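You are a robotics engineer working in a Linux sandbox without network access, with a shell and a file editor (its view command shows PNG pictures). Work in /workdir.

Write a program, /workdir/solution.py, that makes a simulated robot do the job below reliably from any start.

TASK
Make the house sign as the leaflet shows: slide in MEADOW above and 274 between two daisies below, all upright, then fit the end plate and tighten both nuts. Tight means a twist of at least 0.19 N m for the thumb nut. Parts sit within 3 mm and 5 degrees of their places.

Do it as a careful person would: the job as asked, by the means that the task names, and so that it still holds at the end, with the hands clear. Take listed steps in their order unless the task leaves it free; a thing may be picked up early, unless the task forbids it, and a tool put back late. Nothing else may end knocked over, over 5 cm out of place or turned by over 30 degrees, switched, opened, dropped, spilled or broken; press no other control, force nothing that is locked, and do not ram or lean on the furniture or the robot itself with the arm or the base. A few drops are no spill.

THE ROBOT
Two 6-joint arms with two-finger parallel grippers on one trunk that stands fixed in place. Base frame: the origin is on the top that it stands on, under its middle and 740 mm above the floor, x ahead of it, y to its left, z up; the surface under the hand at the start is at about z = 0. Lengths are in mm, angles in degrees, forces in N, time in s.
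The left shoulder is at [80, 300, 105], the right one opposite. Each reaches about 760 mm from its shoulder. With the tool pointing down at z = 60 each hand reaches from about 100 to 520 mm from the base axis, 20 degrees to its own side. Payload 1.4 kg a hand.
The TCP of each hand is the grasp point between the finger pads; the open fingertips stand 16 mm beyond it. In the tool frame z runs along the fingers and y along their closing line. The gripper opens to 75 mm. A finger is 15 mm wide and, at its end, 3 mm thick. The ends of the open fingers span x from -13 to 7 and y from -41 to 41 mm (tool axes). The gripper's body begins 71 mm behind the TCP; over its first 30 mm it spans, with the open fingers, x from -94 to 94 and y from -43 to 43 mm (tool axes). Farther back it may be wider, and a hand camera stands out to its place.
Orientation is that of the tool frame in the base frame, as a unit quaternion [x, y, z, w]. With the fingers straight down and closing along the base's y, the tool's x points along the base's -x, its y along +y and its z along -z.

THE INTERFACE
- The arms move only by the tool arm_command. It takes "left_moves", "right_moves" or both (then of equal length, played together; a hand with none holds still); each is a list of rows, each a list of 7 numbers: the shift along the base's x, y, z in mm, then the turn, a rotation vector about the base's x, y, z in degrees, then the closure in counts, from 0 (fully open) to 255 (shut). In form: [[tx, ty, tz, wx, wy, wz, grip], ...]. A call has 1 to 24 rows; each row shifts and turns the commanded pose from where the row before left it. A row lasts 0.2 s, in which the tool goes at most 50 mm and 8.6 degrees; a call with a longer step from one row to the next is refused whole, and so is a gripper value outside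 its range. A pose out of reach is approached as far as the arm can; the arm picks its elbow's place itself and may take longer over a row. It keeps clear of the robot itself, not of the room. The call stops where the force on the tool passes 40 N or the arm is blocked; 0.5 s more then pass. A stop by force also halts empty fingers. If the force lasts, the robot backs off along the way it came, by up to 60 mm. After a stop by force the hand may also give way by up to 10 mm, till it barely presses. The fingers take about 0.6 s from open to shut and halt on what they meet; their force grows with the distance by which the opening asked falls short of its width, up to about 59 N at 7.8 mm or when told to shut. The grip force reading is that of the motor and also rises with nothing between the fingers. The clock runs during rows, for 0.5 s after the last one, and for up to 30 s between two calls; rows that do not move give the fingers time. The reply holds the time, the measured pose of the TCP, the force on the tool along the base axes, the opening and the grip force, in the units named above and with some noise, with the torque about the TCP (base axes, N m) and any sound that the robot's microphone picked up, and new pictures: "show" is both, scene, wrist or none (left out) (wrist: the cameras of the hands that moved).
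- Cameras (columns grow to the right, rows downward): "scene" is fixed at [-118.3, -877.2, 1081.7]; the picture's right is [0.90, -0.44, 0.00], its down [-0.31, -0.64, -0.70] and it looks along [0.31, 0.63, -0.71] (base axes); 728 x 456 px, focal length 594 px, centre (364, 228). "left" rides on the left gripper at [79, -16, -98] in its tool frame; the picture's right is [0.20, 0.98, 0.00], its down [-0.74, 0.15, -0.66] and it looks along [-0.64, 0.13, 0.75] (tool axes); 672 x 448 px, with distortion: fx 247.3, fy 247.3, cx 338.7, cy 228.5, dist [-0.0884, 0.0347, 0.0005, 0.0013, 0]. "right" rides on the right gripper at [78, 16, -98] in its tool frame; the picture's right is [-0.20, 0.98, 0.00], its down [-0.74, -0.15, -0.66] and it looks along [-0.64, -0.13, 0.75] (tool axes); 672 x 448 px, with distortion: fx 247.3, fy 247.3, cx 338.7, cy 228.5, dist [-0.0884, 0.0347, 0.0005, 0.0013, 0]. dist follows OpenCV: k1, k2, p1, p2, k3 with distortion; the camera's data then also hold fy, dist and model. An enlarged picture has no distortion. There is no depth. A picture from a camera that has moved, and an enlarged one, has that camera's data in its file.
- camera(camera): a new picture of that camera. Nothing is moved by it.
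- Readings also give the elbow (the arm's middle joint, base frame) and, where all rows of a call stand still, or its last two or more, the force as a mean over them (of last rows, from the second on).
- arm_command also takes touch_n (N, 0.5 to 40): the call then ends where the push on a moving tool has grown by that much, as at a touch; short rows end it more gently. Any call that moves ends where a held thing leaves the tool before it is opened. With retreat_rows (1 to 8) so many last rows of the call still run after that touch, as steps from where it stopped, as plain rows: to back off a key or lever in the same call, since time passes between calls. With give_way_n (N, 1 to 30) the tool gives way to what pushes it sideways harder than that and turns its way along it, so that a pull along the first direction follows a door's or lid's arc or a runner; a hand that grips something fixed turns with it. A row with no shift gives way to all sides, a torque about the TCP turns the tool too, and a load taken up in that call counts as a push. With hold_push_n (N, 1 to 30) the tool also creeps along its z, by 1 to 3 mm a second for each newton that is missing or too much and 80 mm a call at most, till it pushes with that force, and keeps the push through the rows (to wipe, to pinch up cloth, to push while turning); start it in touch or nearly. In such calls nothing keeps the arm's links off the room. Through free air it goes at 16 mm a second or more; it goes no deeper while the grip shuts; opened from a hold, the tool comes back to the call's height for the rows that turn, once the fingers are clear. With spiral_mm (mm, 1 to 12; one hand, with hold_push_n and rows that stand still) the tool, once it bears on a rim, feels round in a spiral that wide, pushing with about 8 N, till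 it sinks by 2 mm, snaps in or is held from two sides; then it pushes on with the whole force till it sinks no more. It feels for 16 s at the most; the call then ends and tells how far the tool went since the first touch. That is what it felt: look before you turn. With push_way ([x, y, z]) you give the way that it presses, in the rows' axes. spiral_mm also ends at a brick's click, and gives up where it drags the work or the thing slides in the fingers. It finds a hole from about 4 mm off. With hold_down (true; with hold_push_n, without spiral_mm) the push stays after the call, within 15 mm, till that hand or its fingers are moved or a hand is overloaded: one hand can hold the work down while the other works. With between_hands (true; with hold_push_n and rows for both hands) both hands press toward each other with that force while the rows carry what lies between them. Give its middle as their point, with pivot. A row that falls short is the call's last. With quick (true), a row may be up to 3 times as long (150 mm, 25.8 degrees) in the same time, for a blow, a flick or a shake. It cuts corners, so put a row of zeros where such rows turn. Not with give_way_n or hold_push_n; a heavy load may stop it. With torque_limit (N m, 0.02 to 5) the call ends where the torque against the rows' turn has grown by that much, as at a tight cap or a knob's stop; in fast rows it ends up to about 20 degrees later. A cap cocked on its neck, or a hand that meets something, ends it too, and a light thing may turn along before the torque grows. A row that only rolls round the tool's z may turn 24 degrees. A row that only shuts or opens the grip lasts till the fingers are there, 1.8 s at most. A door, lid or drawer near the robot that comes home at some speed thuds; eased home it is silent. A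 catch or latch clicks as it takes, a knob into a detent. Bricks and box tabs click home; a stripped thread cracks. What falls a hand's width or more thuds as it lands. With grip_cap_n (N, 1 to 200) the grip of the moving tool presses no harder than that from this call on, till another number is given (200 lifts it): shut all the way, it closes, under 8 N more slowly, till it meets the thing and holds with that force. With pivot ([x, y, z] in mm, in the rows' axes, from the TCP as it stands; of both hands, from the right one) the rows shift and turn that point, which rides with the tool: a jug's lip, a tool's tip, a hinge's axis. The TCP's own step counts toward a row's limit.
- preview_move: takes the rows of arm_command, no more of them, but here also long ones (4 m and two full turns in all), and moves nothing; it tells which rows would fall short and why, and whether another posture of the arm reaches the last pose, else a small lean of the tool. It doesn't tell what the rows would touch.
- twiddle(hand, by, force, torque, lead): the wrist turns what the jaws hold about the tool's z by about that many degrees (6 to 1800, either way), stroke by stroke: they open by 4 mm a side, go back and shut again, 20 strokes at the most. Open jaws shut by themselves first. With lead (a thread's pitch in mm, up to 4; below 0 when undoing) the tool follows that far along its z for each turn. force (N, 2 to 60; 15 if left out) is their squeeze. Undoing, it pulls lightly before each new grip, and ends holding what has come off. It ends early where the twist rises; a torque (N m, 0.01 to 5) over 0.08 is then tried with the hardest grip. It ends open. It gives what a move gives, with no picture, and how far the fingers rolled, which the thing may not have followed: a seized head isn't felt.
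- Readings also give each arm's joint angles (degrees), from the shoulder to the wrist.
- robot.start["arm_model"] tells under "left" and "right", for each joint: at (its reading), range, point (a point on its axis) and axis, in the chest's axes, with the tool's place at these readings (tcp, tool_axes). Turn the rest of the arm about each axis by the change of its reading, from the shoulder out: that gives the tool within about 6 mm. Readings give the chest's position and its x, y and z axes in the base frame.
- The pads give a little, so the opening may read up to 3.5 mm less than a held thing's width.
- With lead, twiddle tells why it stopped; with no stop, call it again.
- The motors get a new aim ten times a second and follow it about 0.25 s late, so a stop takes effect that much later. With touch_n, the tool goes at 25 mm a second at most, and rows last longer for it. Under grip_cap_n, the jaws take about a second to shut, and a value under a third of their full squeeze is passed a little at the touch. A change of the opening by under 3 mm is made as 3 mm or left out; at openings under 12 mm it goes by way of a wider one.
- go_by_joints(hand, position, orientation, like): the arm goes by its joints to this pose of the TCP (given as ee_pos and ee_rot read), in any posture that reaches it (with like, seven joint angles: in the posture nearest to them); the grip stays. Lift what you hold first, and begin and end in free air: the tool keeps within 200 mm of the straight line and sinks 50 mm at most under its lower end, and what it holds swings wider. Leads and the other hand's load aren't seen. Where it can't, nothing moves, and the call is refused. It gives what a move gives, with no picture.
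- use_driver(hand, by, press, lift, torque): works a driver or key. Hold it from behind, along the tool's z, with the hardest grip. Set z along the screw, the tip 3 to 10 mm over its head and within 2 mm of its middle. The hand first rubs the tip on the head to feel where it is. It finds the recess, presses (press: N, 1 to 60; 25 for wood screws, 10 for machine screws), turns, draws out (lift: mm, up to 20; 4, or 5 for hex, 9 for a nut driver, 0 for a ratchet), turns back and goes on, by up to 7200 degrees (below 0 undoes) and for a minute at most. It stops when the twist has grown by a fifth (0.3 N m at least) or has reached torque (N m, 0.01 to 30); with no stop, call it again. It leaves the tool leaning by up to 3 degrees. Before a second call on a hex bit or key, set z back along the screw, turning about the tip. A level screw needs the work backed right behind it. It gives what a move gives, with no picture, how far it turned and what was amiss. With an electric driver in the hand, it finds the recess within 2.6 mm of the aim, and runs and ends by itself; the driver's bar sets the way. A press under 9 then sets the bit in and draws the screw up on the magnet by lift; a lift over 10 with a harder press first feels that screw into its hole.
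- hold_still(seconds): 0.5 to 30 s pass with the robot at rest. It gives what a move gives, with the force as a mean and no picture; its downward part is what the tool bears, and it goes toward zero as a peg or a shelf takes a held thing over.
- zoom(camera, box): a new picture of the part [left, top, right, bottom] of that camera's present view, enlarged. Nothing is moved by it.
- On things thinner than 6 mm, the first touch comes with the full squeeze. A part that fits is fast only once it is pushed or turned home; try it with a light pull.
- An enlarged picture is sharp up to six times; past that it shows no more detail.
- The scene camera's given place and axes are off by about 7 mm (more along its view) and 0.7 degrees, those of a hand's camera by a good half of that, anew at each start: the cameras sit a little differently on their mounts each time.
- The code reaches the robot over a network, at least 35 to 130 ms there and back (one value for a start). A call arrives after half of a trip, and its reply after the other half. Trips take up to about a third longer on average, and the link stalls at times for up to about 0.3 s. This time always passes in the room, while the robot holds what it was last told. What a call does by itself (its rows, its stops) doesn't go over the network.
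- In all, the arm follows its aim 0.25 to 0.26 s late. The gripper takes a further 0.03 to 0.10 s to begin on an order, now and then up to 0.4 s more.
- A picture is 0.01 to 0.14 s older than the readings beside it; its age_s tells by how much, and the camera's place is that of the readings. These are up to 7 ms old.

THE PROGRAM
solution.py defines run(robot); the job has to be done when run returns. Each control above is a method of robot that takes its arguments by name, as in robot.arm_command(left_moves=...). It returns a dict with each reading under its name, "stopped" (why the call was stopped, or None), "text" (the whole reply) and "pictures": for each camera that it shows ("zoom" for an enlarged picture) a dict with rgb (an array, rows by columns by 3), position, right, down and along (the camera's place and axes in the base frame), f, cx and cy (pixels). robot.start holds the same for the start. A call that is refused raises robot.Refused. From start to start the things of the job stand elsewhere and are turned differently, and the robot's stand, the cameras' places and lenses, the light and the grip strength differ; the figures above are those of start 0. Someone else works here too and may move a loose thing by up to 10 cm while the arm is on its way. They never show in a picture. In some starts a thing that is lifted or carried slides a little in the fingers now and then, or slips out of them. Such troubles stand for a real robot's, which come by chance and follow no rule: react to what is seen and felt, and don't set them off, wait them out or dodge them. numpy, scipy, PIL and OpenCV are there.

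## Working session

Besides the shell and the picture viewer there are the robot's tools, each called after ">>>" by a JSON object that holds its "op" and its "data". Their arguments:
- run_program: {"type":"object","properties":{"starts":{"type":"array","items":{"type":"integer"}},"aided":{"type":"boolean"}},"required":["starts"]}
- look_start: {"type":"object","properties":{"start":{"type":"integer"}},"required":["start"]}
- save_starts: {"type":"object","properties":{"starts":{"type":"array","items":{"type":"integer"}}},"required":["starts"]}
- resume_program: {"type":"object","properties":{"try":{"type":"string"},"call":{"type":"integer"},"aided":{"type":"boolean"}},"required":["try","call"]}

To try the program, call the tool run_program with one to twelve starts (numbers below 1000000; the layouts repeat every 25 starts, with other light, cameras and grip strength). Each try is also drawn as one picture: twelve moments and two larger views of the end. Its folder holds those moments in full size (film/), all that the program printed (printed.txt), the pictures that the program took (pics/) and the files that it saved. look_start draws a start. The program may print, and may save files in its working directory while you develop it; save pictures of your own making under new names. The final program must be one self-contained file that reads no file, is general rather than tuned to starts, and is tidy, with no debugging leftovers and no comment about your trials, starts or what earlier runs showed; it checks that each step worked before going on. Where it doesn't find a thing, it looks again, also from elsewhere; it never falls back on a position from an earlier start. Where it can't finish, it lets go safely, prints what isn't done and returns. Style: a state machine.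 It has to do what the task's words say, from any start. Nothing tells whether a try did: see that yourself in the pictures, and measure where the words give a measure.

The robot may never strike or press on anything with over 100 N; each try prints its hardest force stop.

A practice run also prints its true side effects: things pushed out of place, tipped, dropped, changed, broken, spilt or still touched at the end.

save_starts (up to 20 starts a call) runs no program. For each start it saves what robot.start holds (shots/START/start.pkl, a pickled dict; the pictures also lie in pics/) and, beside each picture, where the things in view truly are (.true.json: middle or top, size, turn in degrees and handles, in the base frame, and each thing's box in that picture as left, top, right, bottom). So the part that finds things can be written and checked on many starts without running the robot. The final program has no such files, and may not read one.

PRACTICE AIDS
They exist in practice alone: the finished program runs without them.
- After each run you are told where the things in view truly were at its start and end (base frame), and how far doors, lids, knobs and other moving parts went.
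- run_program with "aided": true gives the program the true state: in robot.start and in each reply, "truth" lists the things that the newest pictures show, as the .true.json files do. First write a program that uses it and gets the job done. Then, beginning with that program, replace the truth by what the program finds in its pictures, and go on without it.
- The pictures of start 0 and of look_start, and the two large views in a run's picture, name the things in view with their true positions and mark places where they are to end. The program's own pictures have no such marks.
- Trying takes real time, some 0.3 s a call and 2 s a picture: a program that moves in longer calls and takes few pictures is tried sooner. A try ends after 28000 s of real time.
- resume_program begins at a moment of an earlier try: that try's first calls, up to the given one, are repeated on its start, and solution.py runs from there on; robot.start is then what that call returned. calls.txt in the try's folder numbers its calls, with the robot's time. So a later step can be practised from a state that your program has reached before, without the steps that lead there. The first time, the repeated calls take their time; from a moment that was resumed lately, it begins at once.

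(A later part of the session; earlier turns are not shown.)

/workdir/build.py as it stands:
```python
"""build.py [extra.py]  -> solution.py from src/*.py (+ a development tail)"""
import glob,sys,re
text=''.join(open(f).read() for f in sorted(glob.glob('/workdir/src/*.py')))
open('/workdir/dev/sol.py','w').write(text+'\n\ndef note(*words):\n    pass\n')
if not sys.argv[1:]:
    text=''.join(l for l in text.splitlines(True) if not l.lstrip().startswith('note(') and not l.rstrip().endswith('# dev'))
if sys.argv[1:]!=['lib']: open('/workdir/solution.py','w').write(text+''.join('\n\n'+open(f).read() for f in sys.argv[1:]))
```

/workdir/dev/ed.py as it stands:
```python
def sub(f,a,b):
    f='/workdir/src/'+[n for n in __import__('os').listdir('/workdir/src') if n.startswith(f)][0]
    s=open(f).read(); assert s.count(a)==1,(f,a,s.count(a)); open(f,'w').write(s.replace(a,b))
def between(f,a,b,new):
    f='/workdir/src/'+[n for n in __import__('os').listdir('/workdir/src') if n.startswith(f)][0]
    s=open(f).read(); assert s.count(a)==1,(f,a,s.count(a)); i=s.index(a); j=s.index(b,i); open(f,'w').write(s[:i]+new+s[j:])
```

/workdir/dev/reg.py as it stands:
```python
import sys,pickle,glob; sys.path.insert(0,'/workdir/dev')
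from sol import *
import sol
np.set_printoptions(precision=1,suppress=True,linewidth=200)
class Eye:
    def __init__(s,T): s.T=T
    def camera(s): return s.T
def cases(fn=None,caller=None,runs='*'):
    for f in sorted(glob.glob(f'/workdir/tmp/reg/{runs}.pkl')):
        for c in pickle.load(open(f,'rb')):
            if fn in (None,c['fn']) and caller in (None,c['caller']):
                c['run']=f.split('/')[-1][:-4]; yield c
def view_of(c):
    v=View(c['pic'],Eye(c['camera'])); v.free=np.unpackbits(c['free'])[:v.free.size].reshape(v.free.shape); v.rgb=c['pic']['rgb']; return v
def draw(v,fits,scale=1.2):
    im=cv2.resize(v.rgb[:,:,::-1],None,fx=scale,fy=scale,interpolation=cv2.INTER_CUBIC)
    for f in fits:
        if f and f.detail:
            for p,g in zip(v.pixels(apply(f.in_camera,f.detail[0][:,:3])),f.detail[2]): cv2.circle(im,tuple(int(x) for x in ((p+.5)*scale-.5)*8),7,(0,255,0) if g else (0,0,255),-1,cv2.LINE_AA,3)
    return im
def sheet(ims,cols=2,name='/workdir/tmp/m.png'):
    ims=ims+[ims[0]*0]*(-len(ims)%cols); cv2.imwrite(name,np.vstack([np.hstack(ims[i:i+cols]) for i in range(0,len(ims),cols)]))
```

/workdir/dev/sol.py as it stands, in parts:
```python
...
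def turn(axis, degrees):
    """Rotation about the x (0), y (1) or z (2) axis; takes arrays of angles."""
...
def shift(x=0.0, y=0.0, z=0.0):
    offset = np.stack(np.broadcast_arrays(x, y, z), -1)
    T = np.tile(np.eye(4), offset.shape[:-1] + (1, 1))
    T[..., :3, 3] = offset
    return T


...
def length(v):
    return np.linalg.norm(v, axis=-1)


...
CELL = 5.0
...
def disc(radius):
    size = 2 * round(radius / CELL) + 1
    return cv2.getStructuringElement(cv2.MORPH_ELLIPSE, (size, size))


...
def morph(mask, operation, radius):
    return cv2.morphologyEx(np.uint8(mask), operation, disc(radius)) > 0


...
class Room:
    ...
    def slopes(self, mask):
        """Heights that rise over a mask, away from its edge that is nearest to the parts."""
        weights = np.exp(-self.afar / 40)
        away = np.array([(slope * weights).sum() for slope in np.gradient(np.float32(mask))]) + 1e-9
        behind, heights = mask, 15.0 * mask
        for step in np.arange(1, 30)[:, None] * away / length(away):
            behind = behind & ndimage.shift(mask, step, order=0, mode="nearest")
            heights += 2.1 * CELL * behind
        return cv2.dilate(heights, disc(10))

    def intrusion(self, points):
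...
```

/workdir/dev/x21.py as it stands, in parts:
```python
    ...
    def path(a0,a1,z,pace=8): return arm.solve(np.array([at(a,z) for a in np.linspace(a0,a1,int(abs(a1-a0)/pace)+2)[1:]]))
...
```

```bash
cd /workdir; cat src/b_arm.py
```

```text
# ---------------------------------------------------------------- arms

# Joints: azimuth, shoulder, elbow, wrist pitch, wrist yaw, roll.
JOINT_AXES = (2, 1, 1, 1, 0, 2)
JOINT_OFFSETS = ((20, 0, 0), (0, 0, 264), (-60, 0, 245), (0, 0, 74.1), (0, 0, 0))
TCP_OFFSET = np.array([44, 0, 166.2])
JOINT_LOW = np.array([-125, -80, 26, -86, -80, -116.0])
JOINT_HIGH = np.array([125, 112, 172, 86.5, 80, 116.0])
JOINT_MIDDLE = np.array([0, 25, 80, 70, 0, 0.0])
LINK_MASSES = ((1, (0, 0, 132), 1.4), (2, (-55, 0, 125), 1.0), (3, (0, 0, 50), 0.45),
               (4, (0, 0, 10), 0.4), (5, (10, 0, 70), 0.8))
FRICTION = np.array([0.17, 0.35, 0.42, 0.27, 0.2, 0.2])
OPEN, TIP = 75.0, 16.0


class Arm:
    """One arm: its kinematics, what is learnt about its errors, and its moves.

    Joint vectors q are always as the motors read them. `error` holds, for each joint, a zero
    offset, a gain and a flex under gravity, and then small twists of the tool and of the foot.
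    """

    ERROR_MEAN = np.r_[[0] * 6, [0] * 6, 0, 0, 0, 1.0, 0.3, 0.3, [0] * 6, 0, 0, 0, 0, -0.7, 0]
    ERROR_SPREAD = np.r_[0.6, 1.2, 1.5, 2.5, 2, 2.5, 0.4, 1.2, 1, 1.5, 1.5, 0.3, 0.01, 0.3, 0.5, 1, 1, 0.5,
                         1.2, 1.2, 1.2, 0.3, 0.3, 0.3, 12, 3, 2, 0.3, 0.5, 0.01]

    def __init__(self, robot, name):
        self.robot, self.name = robot, name
        model = robot.start["arm_model"][name]
        self.side = 1 if name == "left" else -1
        self.axis_sign = np.sign(model["axis"][0][2])
        self.base = np.round(np.add(robot.start["chest position"], [*model["point"][0][:2], 0]))
        self.error = self.ERROR_MEAN.copy()
        self.mount = nominal_mount(self.side)
        self.drag = np.c_[np.zeros(6), FRICTION, np.zeros((6, 2))]
        self.drag_cov = np.tile(np.diag([0.35, 0.09, 0.08, 0.02]) ** 2, (6, 1, 1))
        self.closure = 0
        self.read(robot.start)
        self.command, self.in_step = self.chain(self.q)[-1], False

    # -- kinematics

    def chain(self, q):
        """Poses of the six links and of the TCP."""
        links = [shift(*self.base) @ turn(2, q[..., 0])]
        for j, offset in enumerate(JOINT_OFFSETS, 1):
            links.append(links[-1] @ shift(*offset) @ turn(JOINT_AXES[j], q[..., j]))
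        return links + [links[-1] @ shift(*TCP_OFFSET)]

    def angles(self, T):
        """Joint angles of the ideal arm for TCP poses; NaN where they are out of reach."""
        wrist = T[..., :3, 3] - T[..., :3, :3] @ TCP_OFFSET - self.base
        azimuth = np.degrees(np.arctan2(wrist[..., 1], wrist[..., 0]))
        local = turn(2, -azimuth) @ T
        yaw = -np.degrees(np.arcsin(np.clip(local[..., 1, 2], -1, 1)))
        pitch = np.arctan2(local[..., 0, 2], local[..., 2, 2])
        out = length(wrist[..., :2]) - JOINT_OFFSETS[0][0] - JOINT_OFFSETS[3][2] * np.sin(pitch)
        up = wrist[..., 2] - JOINT_OFFSETS[3][2] * np.cos(pitch)
        upper, fore = length(np.array(JOINT_OFFSETS[1:3]))
        cosine = (out ** 2 + up ** 2 - upper ** 2 - fore ** 2) / (2 * upper * fore)
        bend = np.arccos(np.where(np.abs(cosine) <= 1, cosine, np.nan))
        shoulder = np.degrees(np.arctan2(out, up) - np.arctan2(fore * np.sin(bend), upper + fore * cosine))
        elbow = np.degrees(bend + np.arctan2(-JOINT_OFFSETS[2][0], JOINT_OFFSETS[2][2]))
        pitch = np.degrees(pitch)
        roll = yaw_of(turn(0, -yaw) @ turn(1, -pitch) @ local)
        return np.stack([azimuth, shoulder, elbow, wrap(pitch - shoulder - elbow), yaw, roll], -1)

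    def gravity(self, q):
        """Torque of gravity on each joint, N m."""
        links, torque = self.chain(q), np.zeros(np.shape(q))
        for link, centre, mass in LINK_MASSES:
            point = links[link][..., :3, :3] @ centre + links[link][..., :3, 3]
            for j in range(1, link + 1):
                axis, lever = links[j][..., :3, JOINT_AXES[j]], point - links[j][..., :3, 3]
                torque[..., j] += (axis[..., 1] * lever[..., 0] - axis[..., 0] * lever[..., 1]) * mass * 9.81e-3
        return torque

    def error_terms(self, q):
        return np.stack([np.ones(np.shape(q)), np.radians(q - JOINT_MIDDLE), self.gravity(q)], -2)

    def deviation(self, q):
        return (self.error_terms(q) * self.error[:18].reshape(3, 6)).sum(-2)

    def footing(self):
        return shift(*self.base) @ twist(self.error[24:]) @ shift(*-self.base)

    def tool(self, q=None):
        """True pose of the TCP."""
        q = self.q if q is None else q
        return self.footing() @ self.chain(q + self.deviation(q))[-1] @ twist(self.error[18:24])

    def solve(self, T):
        """Joint readings at which the TCP truly has the pose T; NaN beyond the joints' limits."""
        ideal = self.angles(inv(self.footing()) @ T @ inv(twist(self.error[18:24])))
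        q = ideal - self.deviation(ideal - self.deviation(ideal))
        return np.where(((q >= JOINT_LOW) & (q <= JOINT_HIGH)).all(-1, keepdims=True), q, np.nan)

    # -- readings

    def read(self, reply):
        """Take the joint angles from a reply, refined by the finer reading of the TCP's place."""
        r, s = reply[self.name + "_joint angles"], self.axis_sign
        q = np.array([s * r[0], r[1], r[3], r[4], s * (r[5] - 90), s * r[6]])
        places = self.chain(q + np.r_[np.zeros((1, 6)), 0.01 * np.eye(6)])[-1][:, :3, 3]
        J = (places[1:] - places[0]).T / 0.01
        self.q = q + J.T @ np.linalg.solve(J @ J.T + 3 * np.eye(3), reply[self.name + "_ee_pos"] - places[0])
        self.gap = reply[self.name + "_finger_gap"]
        self.reply = reply

    # -- joint friction: how far the command has to lead a joint

    def drag_terms(self, q, heading):
        torque = self.gravity(q)
        return np.stack([np.ones(np.shape(q)), heading, torque, heading * np.abs(torque)], -1)

    def lead(self, q, heading):
        return (self.drag_terms(q, heading) * self.drag).sum(-1)

    def learn_drag(self, before, heading):
        """Kalman update from a free move that began at `before` and ended along `heading`."""
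        travel = self.q - before
        terms, lag = self.drag_terms(self.q, heading), self.angles(self.command) - self.q
        self.drag_cov[:, 0, 0] += 0.025 ** 2 + (0.0012 * length(travel)) ** 2
        self.drag_cov[:, 1, 1] += 0.008 ** 2
        for j in np.flatnonzero(np.abs(heading) == 1):
            surprise = lag[j] - terms[j] @ self.drag[j]
            if travel[j] * heading[j] > 0.04 or surprise * heading[j] > 0:
                spread = self.drag_cov[j] @ terms[j]
                gain = spread / (terms[j] @ spread + 0.14 ** 2)
                self.drag[j] += gain * np.clip(surprise, -0.6, 0.6)
                self.drag_cov[j] -= np.outer(gain, spread)

    # -- moves

    def rows(self, aims, quick):
        """Rows that lead the commanded pose through joint aims, and the pose each one ends in."""
        rows, ends, T = [], [], self.command
        for a, b in zip([self.angles(T), *aims], aims):
            step = untwist(inv(self.chain(a)[-1]) @ self.chain(b)[-1])
            count = int(max(length(step[:3]) / 46, length(step[3:]) / 8.1) / (3 if quick else 1)) + 1
            for goal in self.chain(np.linspace(a, b, count + 1)[1:])[-1]:
                move = np.round(goal[:3, 3] - T[:3, 3], 1)
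                spin = np.round(Rotation.from_matrix(goal[:3, :3] @ T[:3, :3].T).as_rotvec(degrees=True), 1)
                T = pose(Rotation.from_rotvec(spin, degrees=True).as_matrix() @ T[:3, :3], T[:3, 3] + move)
                rows.append([*move.tolist(), *spin.tolist(), self.closure])
                ends.append(T)
        return rows, ends

    def call(self, rows, **options):
        self.read(self.robot.arm_command(**{self.name + "_moves": rows}, **options))
        why = self.reply["stopped"] or ("a move fell short" if "short" in self.reply["text"] else None)
        if why:
            self.lose_step()
            raise (Resisted if "torque grew" in why else Blocked)(f"the {self.name} arm stopped: {why}")

    def lose_step(self):
        """The commanded pose is no longer known exactly."""
        self.command, self.in_step = self.chain(self.q + self.lead(self.q, np.zeros(6)))[-1], False

    def regain_step(self):
        """In free air, set the commanded pose anew where it is; close to its body the robot may refuse that."""
        if self.in_step:
            return
        position = np.round(self.command[:3, 3], 1)
        orientation = np.round(Rotation.from_matrix(self.command[:3, :3]).as_quat(), 4)
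        with contextlib.suppress(self.robot.Refused):
            self.read(self.robot.go_by_joints(hand=self.name, position=position.tolist(), orientation=orientation.tolist()))
            self.command, self.in_step = pose(Rotation.from_quat(orientation).as_matrix(), position), True

    def follow(self, path, free=True, **options):
        """Move through joint readings, leading each joint by its friction."""
        before = self.q
        steps = np.diff([before, *path], axis=0)
        headings = np.clip(steps * len(path) / 0.15, -1, 1)
        aims = np.clip(path + self.lead(path, headings), JOINT_LOW - 1, JOINT_HIGH + 1)
        rows, ends = self.rows(aims, options.get("quick"))
        for first in range(0, len(rows), 24):
            self.call(rows[first:first + 24], **options)
            self.command = ends[first:first + 24][-1]
        if free and self.in_step:
            self.learn_drag(before, headings[-1] * (np.abs(headings[len(path) // 2:].mean(0)) == 1))

    def sweep(self, postures):
        """Joint-space path through postures, slowing toward its end."""
        path = [self.q]
        for goal in postures:
            trial = self.chain(np.linspace(path[-1], goal, 21))[-1]
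            turns = Rotation.from_matrix(np.swapaxes(trial[:-1, :3, :3], 1, 2) @ trial[1:, :3, :3]).magnitude()
            pace = max(length(np.diff(trial[:, :3, 3], axis=0)).max() / 40, np.degrees(turns.max()) / 7.3)
            path += list(np.linspace(path[-1], goal, int(20 * pace) + 2)[1:])
        return np.array(path[1:-1] + [path[-1] + share * (path[-2] - path[-1]) for share in (0.4, 0.12, 0)])

    def straight(self, goal, pace=12.0):
        """Joint readings along a straight line of the TCP, at most `pace` mm a row."""
        start = self.tool()
        way = untwist(inv(start) @ goal)
        count = max(int(max(length(way[:3]) / pace, length(way[3:]) / 5)) + 1, 3)
        path = self.solve(np.array([start @ twist(way * share) for share in np.arange(1, count + 1) / count]))
        if np.isnan(path[-1]).any():
            raise Blocked(f"a pose is beyond the {self.name} arm's reach")
        return path[~np.isnan(path[:, 0])]

    def miss(self, goal):
        """How far the TCP is from a pose: shift along the base's axes and angle."""
        T = self.tool()
        return T[:3, 3] - goal[:3, 3], length(untwist(inv(goal) @ T)[3:])

    def settle(self, goal, within=0.7, tries=5):
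        """Go straight to a pose in free air, correcting until the readings agree."""
        for _ in range(tries):
            offset, angle = self.miss(goal)
            if length(offset) < within and angle < 0.5 * within:
                break
            self.follow(self.straight(goal))

    def want_gap(self, gap):
        """The fingers go to this opening with the next rows."""
        self.closure = int(round(np.clip(255 * (1 - gap / OPEN), 0, 255)))

    def set_gap(self, gap, **options):
        self.want_gap(gap)
        self.call([[0, 0, 0, 0, 0, 0, self.closure]], **options)


def nominal_mount(side):
    """Pose of a hand camera (x right, y down, z along the view) in its tool frame."""
    return shift(78.7, -16.4 * side, -97.8) @ turn(2, 90 - 11.7 * side) @ turn(0, -41.03)


def upright(yaw, lean=0.0):
    """Tool pointing down, its camera toward -x at yaw 0, the fingers leaning away from the camera."""
    return turn(2, yaw) @ turn(1, 180 - np.asarray(lean))
```

View /workdir/tmp/m.png

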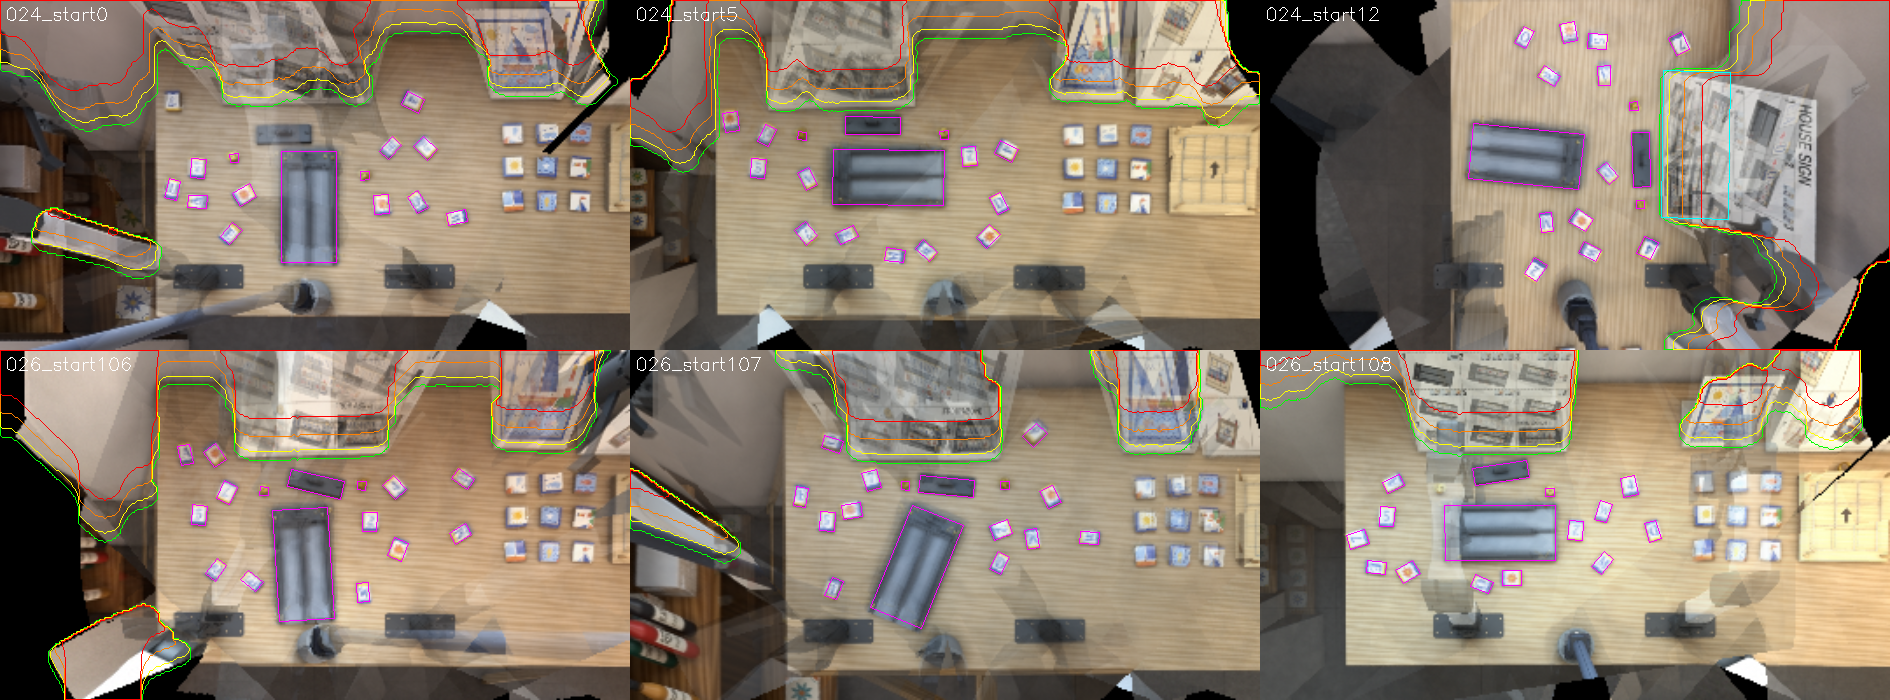

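```bash
cd /workdir/dev; cat > /tmp/e1.py <<'EOF'
import sys; sys.path.insert(0,'/workdir/dev')
from ed import *
sub('f','''        """Heights that rise over a mask, away from its edge that is nearest to the parts."""
        weights = np.exp(-self.afar / 40)
        away = np.array([(slope * weights).sum() for slope in np.gradient(np.float32(mask))]) + 1e-9
        behind, heights = mask, 15.0 * mask
        for step in np.arange(1, 30)[:, None] * away / length(away):
            behind = behind & ndimage.shift(mask, step, order=0, mode="nearest")
            heights += 2.1 * CELL * behind
        return cv2.dilate(heights, disc(10))
''','''        """Heights that rise over a mask, away from the parts, where there is table in front of it."""
        weights = np.exp(-self.afar / 40)
        away = np.array([(slope * weights).sum() for slope in np.gradient(np.float32(mask))]) + 1e-9
        steps = np.arange(1, 30)[:, None] * away / length(away)
        mask = mask & np.any([ndimage.shift(self.table, 3 * step, order=0) for step in steps], 0)
        behind, heights = mask, 15.0 * mask
        for step in steps:
            behind = behind & ndimage.shift(mask, step, order=0, mode="nearest")
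            heights += 2.1 * CELL * behind
        return cv2.dilate(heights, disc(10))
''')
EOF
python /tmp/e1.py; cd ..; python build.py lib; cd dev; timeout 560 python rv.py 024_start0 024_start5 024_start12 026_start106 026_start107 026_start108
```

```text
(no output)
```

View /workdir/tmp/m.png

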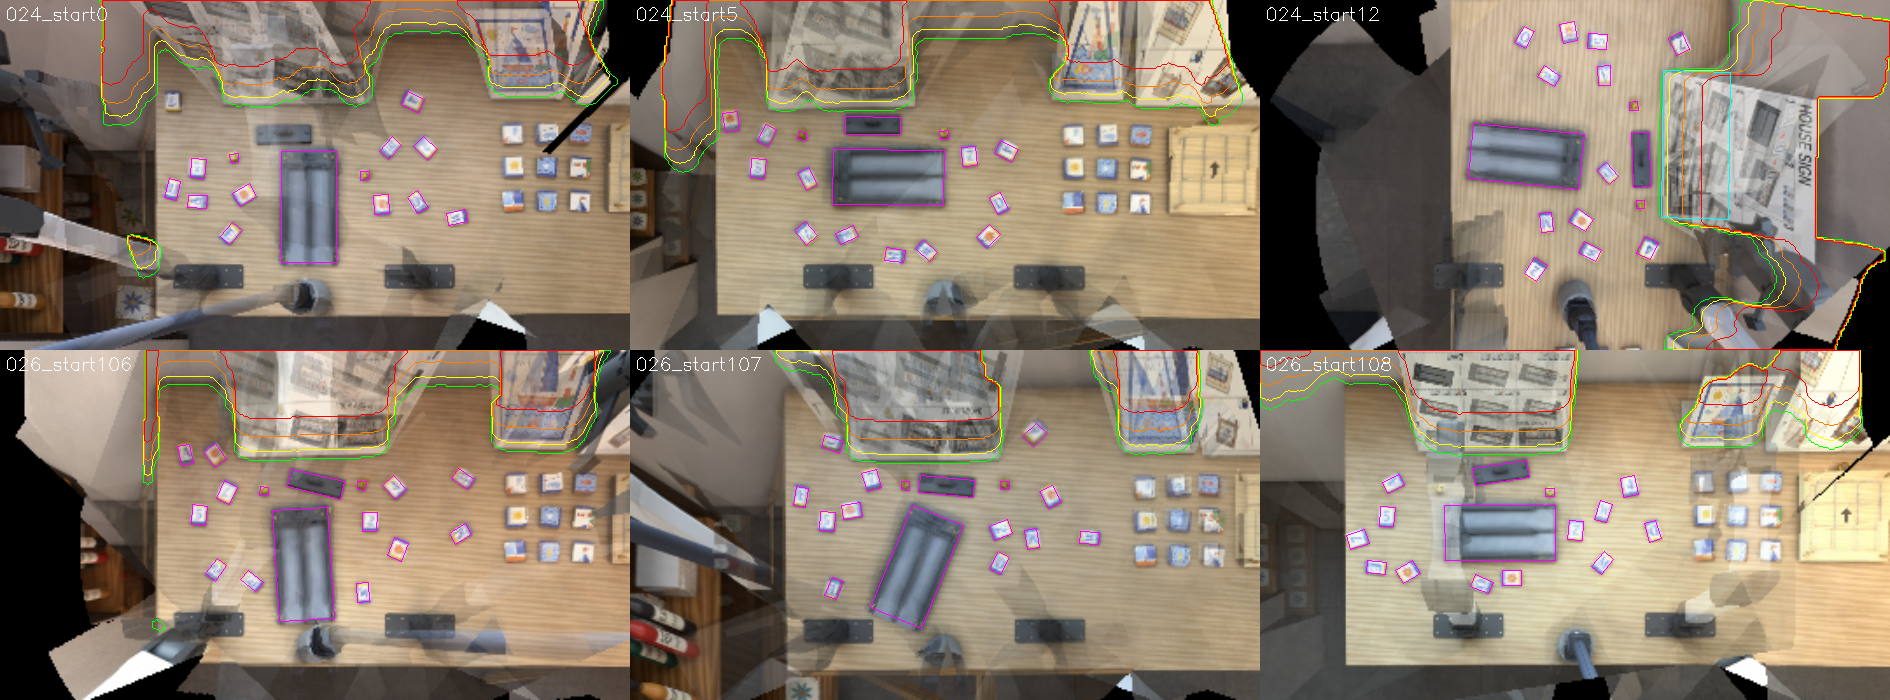

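```bash
cd /workdir/dev; cat > /tmp/e1.py <<'EOF'
import sys; sys.path.insert(0,'/workdir/dev')
from ed import *
sub('f','''        weights = np.exp(-self.afar / 40)
        away = np.array([(slope * weights).sum() for slope in np.gradient(np.float32(mask))]) + 1e-9
        steps = np.arange(1, 30)[:, None] * away / length(away)
        mask = mask & np.any([ndimage.shift(self.table, 3 * step, order=0) for step in steps], 0)
''','''        edges = np.dstack(np.gradient(cv2.GaussianBlur(np.float32(mask), (0, 0), 4)))
        away = max(turn(2, np.arange(0, 360, 5))[:, :2, 0],
                   key=lambda way: (np.maximum(edges @ way, 0) ** 8 * np.exp(-self.afar / 80)).sum())
        steps = np.arange(1, 30)[:, None] * away
        fronted = np.any([ndimage.shift(self.table, 3 * step, order=0) for step in steps], 0)
        mask = morph(mask & fronted, cv2.MORPH_OPEN, 40)
''')
EOF
python /tmp/e1.py; cd ..; python build.py lib; cd dev; timeout 560 python rv.py 024_start0 024_start5 024_start12 026_start106 026_start107 026_start108 026_start101 026_start103 026_start104
```

```text
(no output)
```

View /workdir/tmp/m.png

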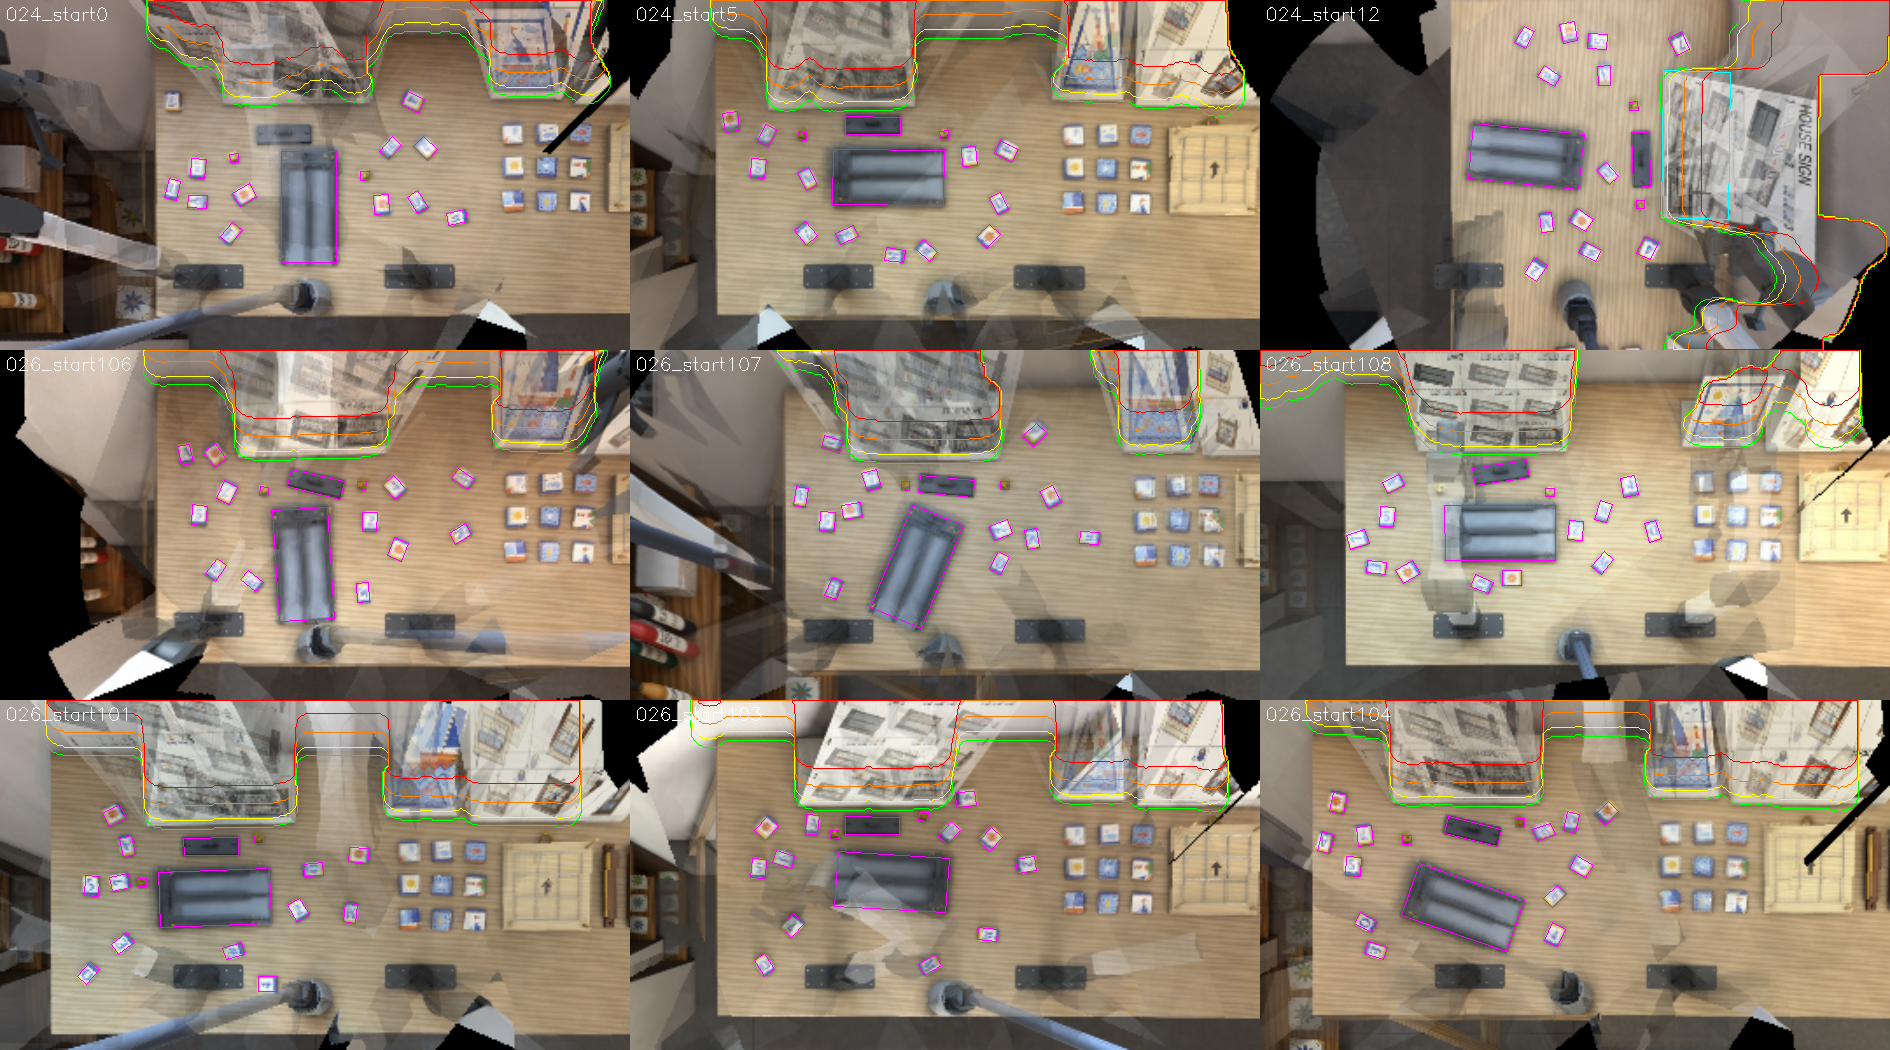

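```bash
cd /workdir; echo '{}' > dev/cfg.json; python build.py dev/tail.py; cp -r src tmp/src_v4
```

```text
(no output)
```

>>> {"op": "run_program", "data": {"starts": [1,3,4,6,7]}}

```text
start 1: the program ran to its end; ended at 531 s after 326 calls; force stops 0; side effects: none; picture: runs/027_start1/film.png
truly, at the start (base frame, mm): slate sign frame middle [285.0, 283.0, 19.0], turned -88.0 degrees; letter m tile middle [242.0, -103.0, 4.0], turned 83.0 degrees; letter e tile middle [156.0, 544.0, 4.0], turned 36.0 degrees; letter a tile middle [431.0, 530.0, 4.0], turned 101.0 degrees; letter d tile middle [363.0, 3.0, 4.0], turned -175.0 degrees; letter o tile middle [73.0, 641.0, 4.0], turned 49.0 degrees; letter w tile middle [134.0, 228.0, 4.0], turned 17.0 degrees; daisy tile middle [518.0, 566.0, 4.0], turned 26.0 degrees; number two tile middle [249.0, 45.0, 4.0], turned -59.0 degrees; number seven tile middle [328.0, 551.0, 4.0], turned 10.0 degrees; number four tile middle [40.0, 131.0, 4.0], turned 0.0 degrees; daisy tile middle [405.0, -126.0, 4.0], turned -5.0 degrees; end plate middle [430.0, 292.0, 10.0], turned -180.0 degrees; thumb nut middle [329.0, 489.0, 7.0], turned -76.0 degrees; thumb nut middle [451.0, 157.0, 7.0], turned -124.0 degrees; cloud picture tile middle [412.0, -267.0, 5.0], turned -177.0 degrees
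truly, at the end (base frame, mm): slate sign frame middle [285.0, 283.0, 19.0], turned -88.0 degrees; letter m tile middle [316.0, 346.0, 18.0], turned -88.0 degrees; letter e tile middle [317.0, 311.0, 18.0], turned -88.0 degrees; letter a tile middle [318.0, 276.0, 18.0], turned -88.0 degrees; letter d tile middle [319.0, 242.0, 18.0], turned -88.0 degrees; letter o tile middle [321.0, 207.0, 18.0], turned -88.0 degrees; letter w tile middle [134.0, 228.0, 4.0], turned 17.0 degrees; daisy tile middle [518.0, 566.0, 4.0], turned 26.0 degrees; number two tile middle [249.0, 45.0, 4.0], turned -59.0 degrees; number seven tile middle [328.0, 551.0, 4.0], turned 10.0 degrees; number four tile middle [40.0, 131.0, 4.0], turned 0.0 degrees; daisy tile middle [405.0, -126.0, 4.0], turned -5.0 degrees; end plate middle [430.0, 292.0, 10.0], turned -180.0 degrees; thumb nut middle [329.0, 489.0, 7.0], turned -76.0 degrees; thumb nut middle [451.0, 157.0, 7.0], turned -124.0 degrees; pennant picture tile middle [224.0, -455.0, 5.0], turned -94.0 degrees
Stopped, since the right arm stopped: a move fell short. Not in place: the W tile, the daisy tile, the 2 tile, the 7 tile, the 4 tile, the daisy tile, the end plate, a thumb nut, a thumb nut

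start 3: the program ran to its end; ended at 1250 s after 789 calls; force stops 0; side effects: none; picture: runs/027_start3/film.png
truly, at the start (base frame, mm): slate sign frame middle [332.0, 151.0, 19.0], turned 86.0 degrees; letter m tile middle [97.0, 41.0, 4.0], turned -150.0 degrees; letter e tile middle [396.0, 458.0, 4.0], turned -18.0 degrees; letter a tile middle [494.0, 379.0, 4.0], turned -94.0 degrees; letter d tile middle [471.0, -13.0, 4.0], turned -131.0 degrees; letter o tile middle [96.0, 514.0, 4.0], turned -57.0 degrees; letter w tile middle [183.0, -121.0, 4.0], turned -6.0 degrees; daisy tile middle [486.0, 509.0, 4.0], turned 49.0 degrees; number two tile middle [381.0, -231.0, 4.0], turned -172.0 degrees; number seven tile middle [208.0, 435.0, 4.0], turned 47.0 degrees; number four tile middle [568.0, -60.0, 4.0], turned -175.0 degrees; daisy tile middle [453.0, -130.0, 4.0], turned -132.0 degrees; end plate middle [492.0, 207.0, 10.0], turned -1.0 degrees; thumb nut middle [467.0, 314.0, 7.0], turned -88.0 degrees; thumb nut middle [517.0, 61.0, 7.0], turned -92.0 degrees; sun picture tile middle [368.0, -367.0, 5.0], turned 2.0 degrees
truly, at the end (base frame, mm): slate sign frame middle [332.0, 151.0, 19.0], turned 86.0 degrees; letter m tile middle [294.0, 65.0, 18.0], turned 86.0 degrees; letter e tile middle [296.0, 100.0, 18.0], turned 86.0 degrees; letter a tile middle [298.0, 135.0, 18.0], turned 86.0 degrees; letter d tile middle [301.0, 170.0, 18.0], turned 86.0 degrees; letter o tile middle [303.0, 204.0, 18.0], turned 86.0 degrees; letter w tile middle [305.0, 239.0, 18.0], turned 86.0 degrees; daisy tile middle [361.0, 65.0, 18.0], turned 86.0 degrees; number two tile middle [363.0, 106.0, 18.0], turned 86.0 degrees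; number seven tile middle [365.0, 148.0, 18.0], turned 86.0 degrees; number four tile middle [368.0, 190.0, 18.0], turned 86.0 degrees; daisy tile middle [371.0, 232.0, 18.0], turned 86.0 degrees; end plate middle [340.0, 282.0, 28.0], turned 86.0 degrees; thumb nut middle [274.0, 286.0, 32.0], turned 155.0 degrees; thumb nut middle [408.0, 278.0, 32.0], turned -155.0 degrees; pennant picture tile middle [274.0, -555.0, 5.0], turned -94.0 degrees
The sign is assembled and both nuts are tight.

start 4: the program ran to its end; ended at 1163 s after 812 calls; force stops 0; side effects: none; picture: runs/027_start4/film.png
truly, at the start (base frame, mm): slate sign frame middle [254.0, 320.0, 19.0], turned -109.0 degrees; letter m tile middle [468.0, 90.0, 4.0], turned -159.0 degrees; letter e tile middle [133.0, 567.0, 4.0], turned 162.0 degrees; letter a tile middle [436.0, 707.0, 4.0], turned 75.0 degrees; letter d tile middle [496.0, 13.0, 4.0], turned -100.0 degrees; letter o tile middle [211.0, 596.0, 4.0], turned -30.0 degrees; letter w tile middle [287.0, 59.0, 4.0], turned 43.0 degrees; daisy tile middle [549.0, 674.0, 4.0], turned 78.0 degrees; number two tile middle [370.0, -15.0, 4.0], turned 151.0 degrees; number seven tile middle [457.0, 599.0, 4.0], turned 97.0 degrees; number four tile middle [177.0, 59.0, 4.0], turned -115.0 degrees; daisy tile middle [522.0, -87.0, 4.0], turned -134.0 degrees; end plate middle [470.0, 293.0, 10.0], turned -13.0 degrees; thumb nut middle [445.0, 480.0, 7.0], turned 46.0 degrees; thumb nut middle [494.0, 158.0, 7.0], turned 158.0 degrees; sun picture tile middle [368.0, -267.0, 5.0], turned 2.0 degrees
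truly, at the end (base frame, mm): slate sign frame middle [254.0, 320.0, 19.0], turned -109.0 degrees; letter m tile middle [314.0, 393.0, 18.0], turned -109.0 degrees; letter e tile middle [303.0, 360.0, 18.0], turned -109.0 degrees; letter a tile middle [292.0, 327.0, 18.0], turned -109.0 degrees; letter d tile middle [280.0, 294.0, 18.0], turned -109.0 degrees; letter o tile middle [268.0, 262.0, 18.0], turned -109.0 degrees; letter w tile middle [257.0, 229.0, 18.0], turned -109.0 degrees; daisy tile middle [195.0, 253.0, 18.0], turned -108.0 degrees; number two tile middle [237.0, 371.0, 18.0], turned -108.0 degrees; number seven tile middle [223.0, 332.0, 18.0], turned -108.0 degrees; number four tile middle [209.0, 292.0, 18.0], turned -108.0 degrees; daisy tile middle [250.0, 411.0, 18.0], turned -108.0 degrees; end plate middle [212.0, 196.0, 28.0], turned -109.0 degrees; thumb nut middle [275.0, 175.0, 32.0], turned 76.0 degrees; thumb nut middle [148.0, 219.0, 38.0], turned -78.0 degrees; pennant picture tile middle [274.0, -455.0, 5.0], turned -94.0 degrees
Stopped, since there is no room to turn the nut. Not in place: a thumb nut

start 6: the program ran to its end; ended at 305 s after 230 calls; force stops 0; side effects: none; picture: runs/027_start6/film.png
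truly, at the start (base frame, mm): slate sign frame middle [232.0, 33.0, 19.0], turned -176.0 degrees; letter m tile middle [323.0, -414.0, 4.0], turned 32.0 degrees; letter e tile middle [183.0, 177.0, 4.0], turned -40.0 degrees; letter a tile middle [540.0, 369.0, 4.0], turned -80.0 degrees; letter d tile middle [477.0, -420.0, 4.0], turned -33.0 degrees; letter o tile middle [215.0, 280.0, 4.0], turned -126.0 degrees; letter w tile middle [154.0, -138.0, 4.0], turned -86.0 degrees; daisy tile middle [540.0, 286.0, 4.0], turned 126.0 degrees; number two tile middle [354.0, -157.0, 4.0], turned -91.0 degrees; number seven tile middle [434.0, 251.0, 4.0], turned 65.0 degrees; number four tile middle [450.0, -225.0, 4.0], turned -47.0 degrees; daisy tile middle [277.0, -237.0, 4.0], turned 69.0 degrees; end plate middle [460.0, -1.0, 10.0], turned -13.0 degrees; thumb nut middle [440.0, 145.0, 7.0], turned -57.0 degrees; thumb nut middle [457.0, -131.0, 7.0], turned 150.0 degrees; number five tile middle [369.0, 330.0, 4.0], turned -94.0 degrees
truly, at the end (base frame, mm): slate sign frame middle [232.0, 33.0, 19.0], turned -176.0 degrees; letter m tile middle [104.0, -8.0, 18.0], turned -176.0 degrees; letter e tile middle [183.0, 177.0, 4.0], turned -40.0 degrees; letter a tile middle [540.0, 369.0, 4.0], turned -80.0 degrees; letter d tile middle [477.0, -420.0, 4.0], turned -33.0 degrees; letter o tile middle [215.0, 280.0, 4.0], turned -126.0 degrees; letter w tile middle [154.0, -138.0, 4.0], turned -86.0 degrees; daisy tile middle [540.0, 286.0, 4.0], turned 126.0 degrees; number two tile middle [354.0, -157.0, 4.0], turned -91.0 degrees; number seven tile middle [434.0, 251.0, 4.0], turned 65.0 degrees; number four tile middle [450.0, -225.0, 4.0], turned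 -47.0 degrees; daisy tile middle [277.0, -237.0, 4.0], turned 69.0 degrees; end plate middle [460.0, -1.0, 10.0], turned -13.0 degrees; thumb nut middle [440.0, 145.0, 7.0], turned -57.0 degrees; thumb nut middle [457.0, -131.0, 7.0], turned 150.0 degrees; sail picture tile middle [274.0, -567.0, 5.0], turned -85.0 degrees
Stopped, since a pose is beyond the left arm's reach. Not in place: the M tile, the E tile, the A tile, the D tile, the O tile, the W tile, the daisy tile, the 2 tile, the 7 tile, the 4 tile, the daisy tile, the end plate, a thumb nut, a thumb nut

start 7: the program ran to its end; ended at 743 s after 470 calls; force stops 0; side effects: none; picture: runs/027_start7/film.png
truly, at the start (base frame, mm): slate sign frame middle [241.0, 78.0, 19.0], turned 158.0 degrees; letter m tile middle [322.0, -251.0, 4.0], turned 99.0 degrees; letter e tile middle [182.0, 312.0, 4.0], turned 68.0 degrees; letter a tile middle [441.0, 405.0, 4.0], turned 79.0 degrees; letter d tile middle [253.0, -158.0, 4.0], turned -119.0 degrees; letter o tile middle [591.0, 316.0, 4.0], turned -18.0 degrees; letter w tile middle [325.0, -412.0, 4.0], turned -4.0 degrees; daisy tile middle [400.0, 261.0, 4.0], turned 8.0 degrees; number two tile middle [346.0, -161.0, 4.0], turned -159.0 degrees; number seven tile middle [487.0, 205.0, 4.0], turned -75.0 degrees; number four tile middle [616.0, -259.0, 4.0], turned 44.0 degrees; daisy tile middle [440.0, -302.0, 4.0], turned -63.0 degrees; end plate middle [471.0, -8.0, 10.0], turned -5.0 degrees; thumb nut middle [472.0, 109.0, 7.0], turned -36.0 degrees; thumb nut middle [472.0, -173.0, 7.0], turned -116.0 degrees; number five tile middle [369.0, 330.0, 4.0], turned -94.0 degrees
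truly, at the end (base frame, mm): slate sign frame middle [241.0, 78.0, 19.0], turned 158.0 degrees; letter m tile middle [310.0, 14.0, 18.0], turned 158.0 degrees; letter e tile middle [278.0, 28.0, 18.0], turned 158.0 degrees; letter a tile middle [246.0, 41.0, 18.0], turned 158.0 degrees; letter d tile middle [213.0, 54.0, 18.0], turned 158.0 degrees; letter o tile middle [181.0, 66.0, 18.0], turned 158.0 degrees; letter w tile middle [149.0, 80.0, 18.0], turned 158.0 degrees; daisy tile middle [132.0, 159.0, 18.0], turned 158.0 degrees; number seven tile middle [487.0, 205.0, 4.0], turned -75.0 degrees; number four tile middle [616.0, -259.0, 4.0], turned 44.0 degrees; daisy tile middle [440.0, -302.0, 4.0], turned -63.0 degrees; end plate middle [471.0, -8.0, 10.0], turned -5.0 degrees; thumb nut middle [472.0, 109.0, 7.0], turned -36.0 degrees; thumb nut middle [472.0, -173.0, 7.0], turned -116.0 degrees; sail picture tile middle [274.0, -567.0, 5.0], turned -85.0 degrees; number five tile middle [369.0, 330.0, 4.0], turned -94.0 degrees
Stopped, since the right arm stopped: a move fell short. Not in place: the daisy tile, the 2 tile, the 7 tile, the 4 tile, the daisy tile, the end plate, a thumb nut, a thumb nut
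```

```bash
cd /workdir; for s in 1 6 7 4 3; do echo "=== $s"; grep -n -B3 SETBACK runs/027_start$s/log.txt | cut -c1-170 | head -40; done
```

```text
=== 1
8-at [ 0.3  0.5 -1.6  0.   0.   0.1]
9--- grasp M #73 221s
10-lowered [ 0.7 -0.3  4.2] 0.21 [-0.6, 0.0, 4.8]
11:SETBACK the fingers met something on the way down
--
112--- grasp D #200 359s
113-lowered [ 0.7 -1.2  0.4] 0.13 [0.4, 0.4, 0.4]
114-gap 0.00 35.00
115:SETBACK the fingers missed the D tile
--
118-grip left 35.00 0 0.05 [361.4   3.8   0. ]
119--- approach D #205 363s
120-measure v026 None
121:SETBACK the D tile is not seen where it was
--
193-measure v052 1.00/130
194-at [ 0.8 -0.9 -2.4  0.   0.   0.2]
195--- grasp W #281 456s
196:SETBACK the right arm stopped: a move fell short
--
201-measure v053 1.00/130
202-at [ 0.4 -0.3 -1.1  0.   0.   0. ]
203--- grasp W #286 462s
204:SETBACK the right arm stopped: a move fell short
--
206--- choose W #288 463s
207-grip right 55.00 -30 11.26 [128.7 229.6   0. ]
208--- approach W #288 464s
209:SETBACK the right arm stopped: a move fell short
--
211--- choose W #290 466s
212-grip right 55.00 41 13.55 [128.7 229.6   0. ]
213--- approach W #290 468s
214:SETBACK the right arm stopped: a move fell short
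--
219-measure v054 1.00/130
220-at [ 0.4  0.9  0.1  0.   0.  -0. ]
221--- grasp W #295 474s
222:SETBACK the right arm stopped: a move fell short
--
=== 6
19-frame v004 0.96/614 [-0.3 -0.8  0.  -0.6  0.1 -0. ]
20-inspect v005 1.00/130 [132.   34.6  13.8   1.8  -0.1   0.2] left -15
21--- slide_tile M #80 216s
22:SETBACK the left arm stopped: a move fell short
--
26-frame v006 0.95/437 [-2.2  1.5  1.1  0.1  0.   0.4]
27-inspect v007 1.00/130 [132.6  33.3  12.7  -0.9   0.3   0.3] left 0
28--- slide_tile M #85 220s
29:SETBACK the left arm stopped: a move fell short
--
51-frame v013 0.99/454 [ 0.6  0.7  0.2  0.1  0.  -0.1]
52-inspect v014 1.00/130 [130.7  33.2  13.2   0.6  -0.1  -0. ] left 15
53--- slide_tile M #109 237s
54:SETBACK the left arm stopped: a move fell short
--
148-frame v040 0.95/491 [ 0.4  0.8  0.   0.1  0.1 -0. ]
149-inspect v041 0.99/129 [131.   33.7  13.   -0.8   0.3   0.2] left 0
150--- slide_tile M #205 331s
151:SETBACK the left arm stopped: a move fell short
152--- recover M #206 332s
153--- choose M #207 333s
154--- check_tile M #207 333s
155:SETBACK a pose is beyond the left arm's reach
=== 7
142-at [0.4 1.2 3.1 0.  0.  0.4]
143--- grasp O #217 372s
144-lowered [ 7.  -2.4 17.1] 2.73 [-3.8, 1.0, 6.8]
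145:SETBACK the fingers met something on the way down
--
149-drag left 0.68 0.00 20.00 -30.00
150--- approach O #225 382s
151-measure v034 None
152:SETBACK the O tile is not seen where it was
--
239-frame v055 0.99/407 [ 1.2 -1.5 -0.6 -0.   0.1 -0.1]
240-inspect v056 1.00/142 [131.2 -33.   13.5  -0.7  -0.2   0.1] right 15
241--- slide_tile daisy #335 529s
242:SETBACK the right arm stopped: a move fell short
--
246-frame v057 0.98/380 [-0.1 -1.4  1.4 -0.3  0.1 -0.1]
247-inspect v058 1.00/142 [131.6 -33.4  12.6  -0.7  -0.1   0.1] right 30
248--- slide_tile daisy #340 533s
249:SETBACK the right arm stopped: a move fell short
--
271-frame v064 0.94/356 [-0.4 -0.7  0.1 -0.   0.2  0.3]
272-inspect v065 1.00/142 [131.4 -32.7  13.4   1.7  -1.    0. ] left -15
273--- slide_tile daisy #368 567s
274:SETBACK the left arm stopped: a move fell short
--
278-frame v066 0.98/406 [ 0.9 -0.1 -0.7  0.1  0.1 -0. ]
279-inspect v067 1.00/142 [131.1 -33.1  13.5  -0.8  -0.3   0.4] right 15
280--- slide_tile daisy #376 577s
281:SETBACK the right arm stopped: a move fell short
--
303-frame v073 0.98/375 [ 0.4  0.  -0.3 -0.   0.1  0.1]
304-inspect v074 0.99/141 [131.2 -34.8  13.4  -0.5  -0.    0.3] right 30
305--- slide_tile daisy #403 611s
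306:SETBACK the right arm stopped: a move fell short
--
310-frame v075 0.91/303 [ 0.   0.   0.2  0.2  0.1 -0.1]
311-inspect v076 0.99/141 [131.3 -33.7  13.5   1.7  -0.8   0.2] left -15
312--- slide_tile daisy #412 622s
313:SETBACK the left arm stopped: a move fell short
--
=== 4
253-at [-0.3  0.8 -1.  -1.4  0.1  0.5]
254--- grasp daisy #354 534s
255-lowered [-0.4 -0.5  5.2] 0.09 [1.7, -2.0, 5.9]
256:SETBACK the fingers met something on the way down
--
535-lowered [ 1.4 -0.6  8.7] 0.15 [0.3, 1.4, 9.5]
536-lowered [ 1.1 -1.8  8.6] 0.87 [1.6, 0.8, 9.0]
537-lowered [ 1.7 -2.3  8.6] 1.11 [-1.6, 1.0, 7.6]
538:SETBACK a thumb nut does not go onto the studs
--
609-inspect v139 0.98/94 [ 130.1  -67.1   31.7    0.2   -0.2 -120. ] left 0
610--- turn_nut nut #758 1100s
611-arc 60.00 left
612:SETBACK the left arm stopped: a move fell short
--
617-inspect v141 0.99/95 [ 129.8  -67.2   31.3    0.1   -0.1 -120. ] left 0
618--- turn_nut nut #765 1107s
619-arc 52.50 left
620:SETBACK the left arm stopped: a move fell short
--
625-inspect v143 0.99/95 [ 129.7  -67.1   31.    -0.1   -0.  -120. ] left 0
626--- turn_nut nut #771 1111s
627-arc 45.00 left
628:SETBACK the left arm stopped: a move fell short
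--
633-inspect v145 1.00/96 [ 129.7  -66.9   31.1   -0.2    0.  -120. ] left 0
634--- turn_nut nut #779 1118s
635-arc 37.50 left
636:SETBACK there is no room to turn the nut
--
641-inspect v147 0.97/93 [ 130.1  -67.2   32.6    0.1    0.2 -120. ] left 0
642--- turn_nut nut #785 1124s
643-arc 30.00 left
644:SETBACK there is no room to turn the nut
--
649-inspect v149 0.99/96 [ 130.   -67.    31.7    0.     0.1 -120. ] left 0
650--- turn_nut nut #789 1130s
651-arc 15.00 left
652:SETBACK there is no room to turn the nut
653--- recover nut #789 1130s
=== 3
496--- grasp nut #673 1013s
497-lowered [ 0.1 -0.1 -0.9] 0.13 [1.2, -1.4, 1.2]
498-gap 23.80 24.50
499:SETBACK the left arm stopped: stopped in row 5 (left hand): the held thing left the tool; the commanded pose is now the measured one
```

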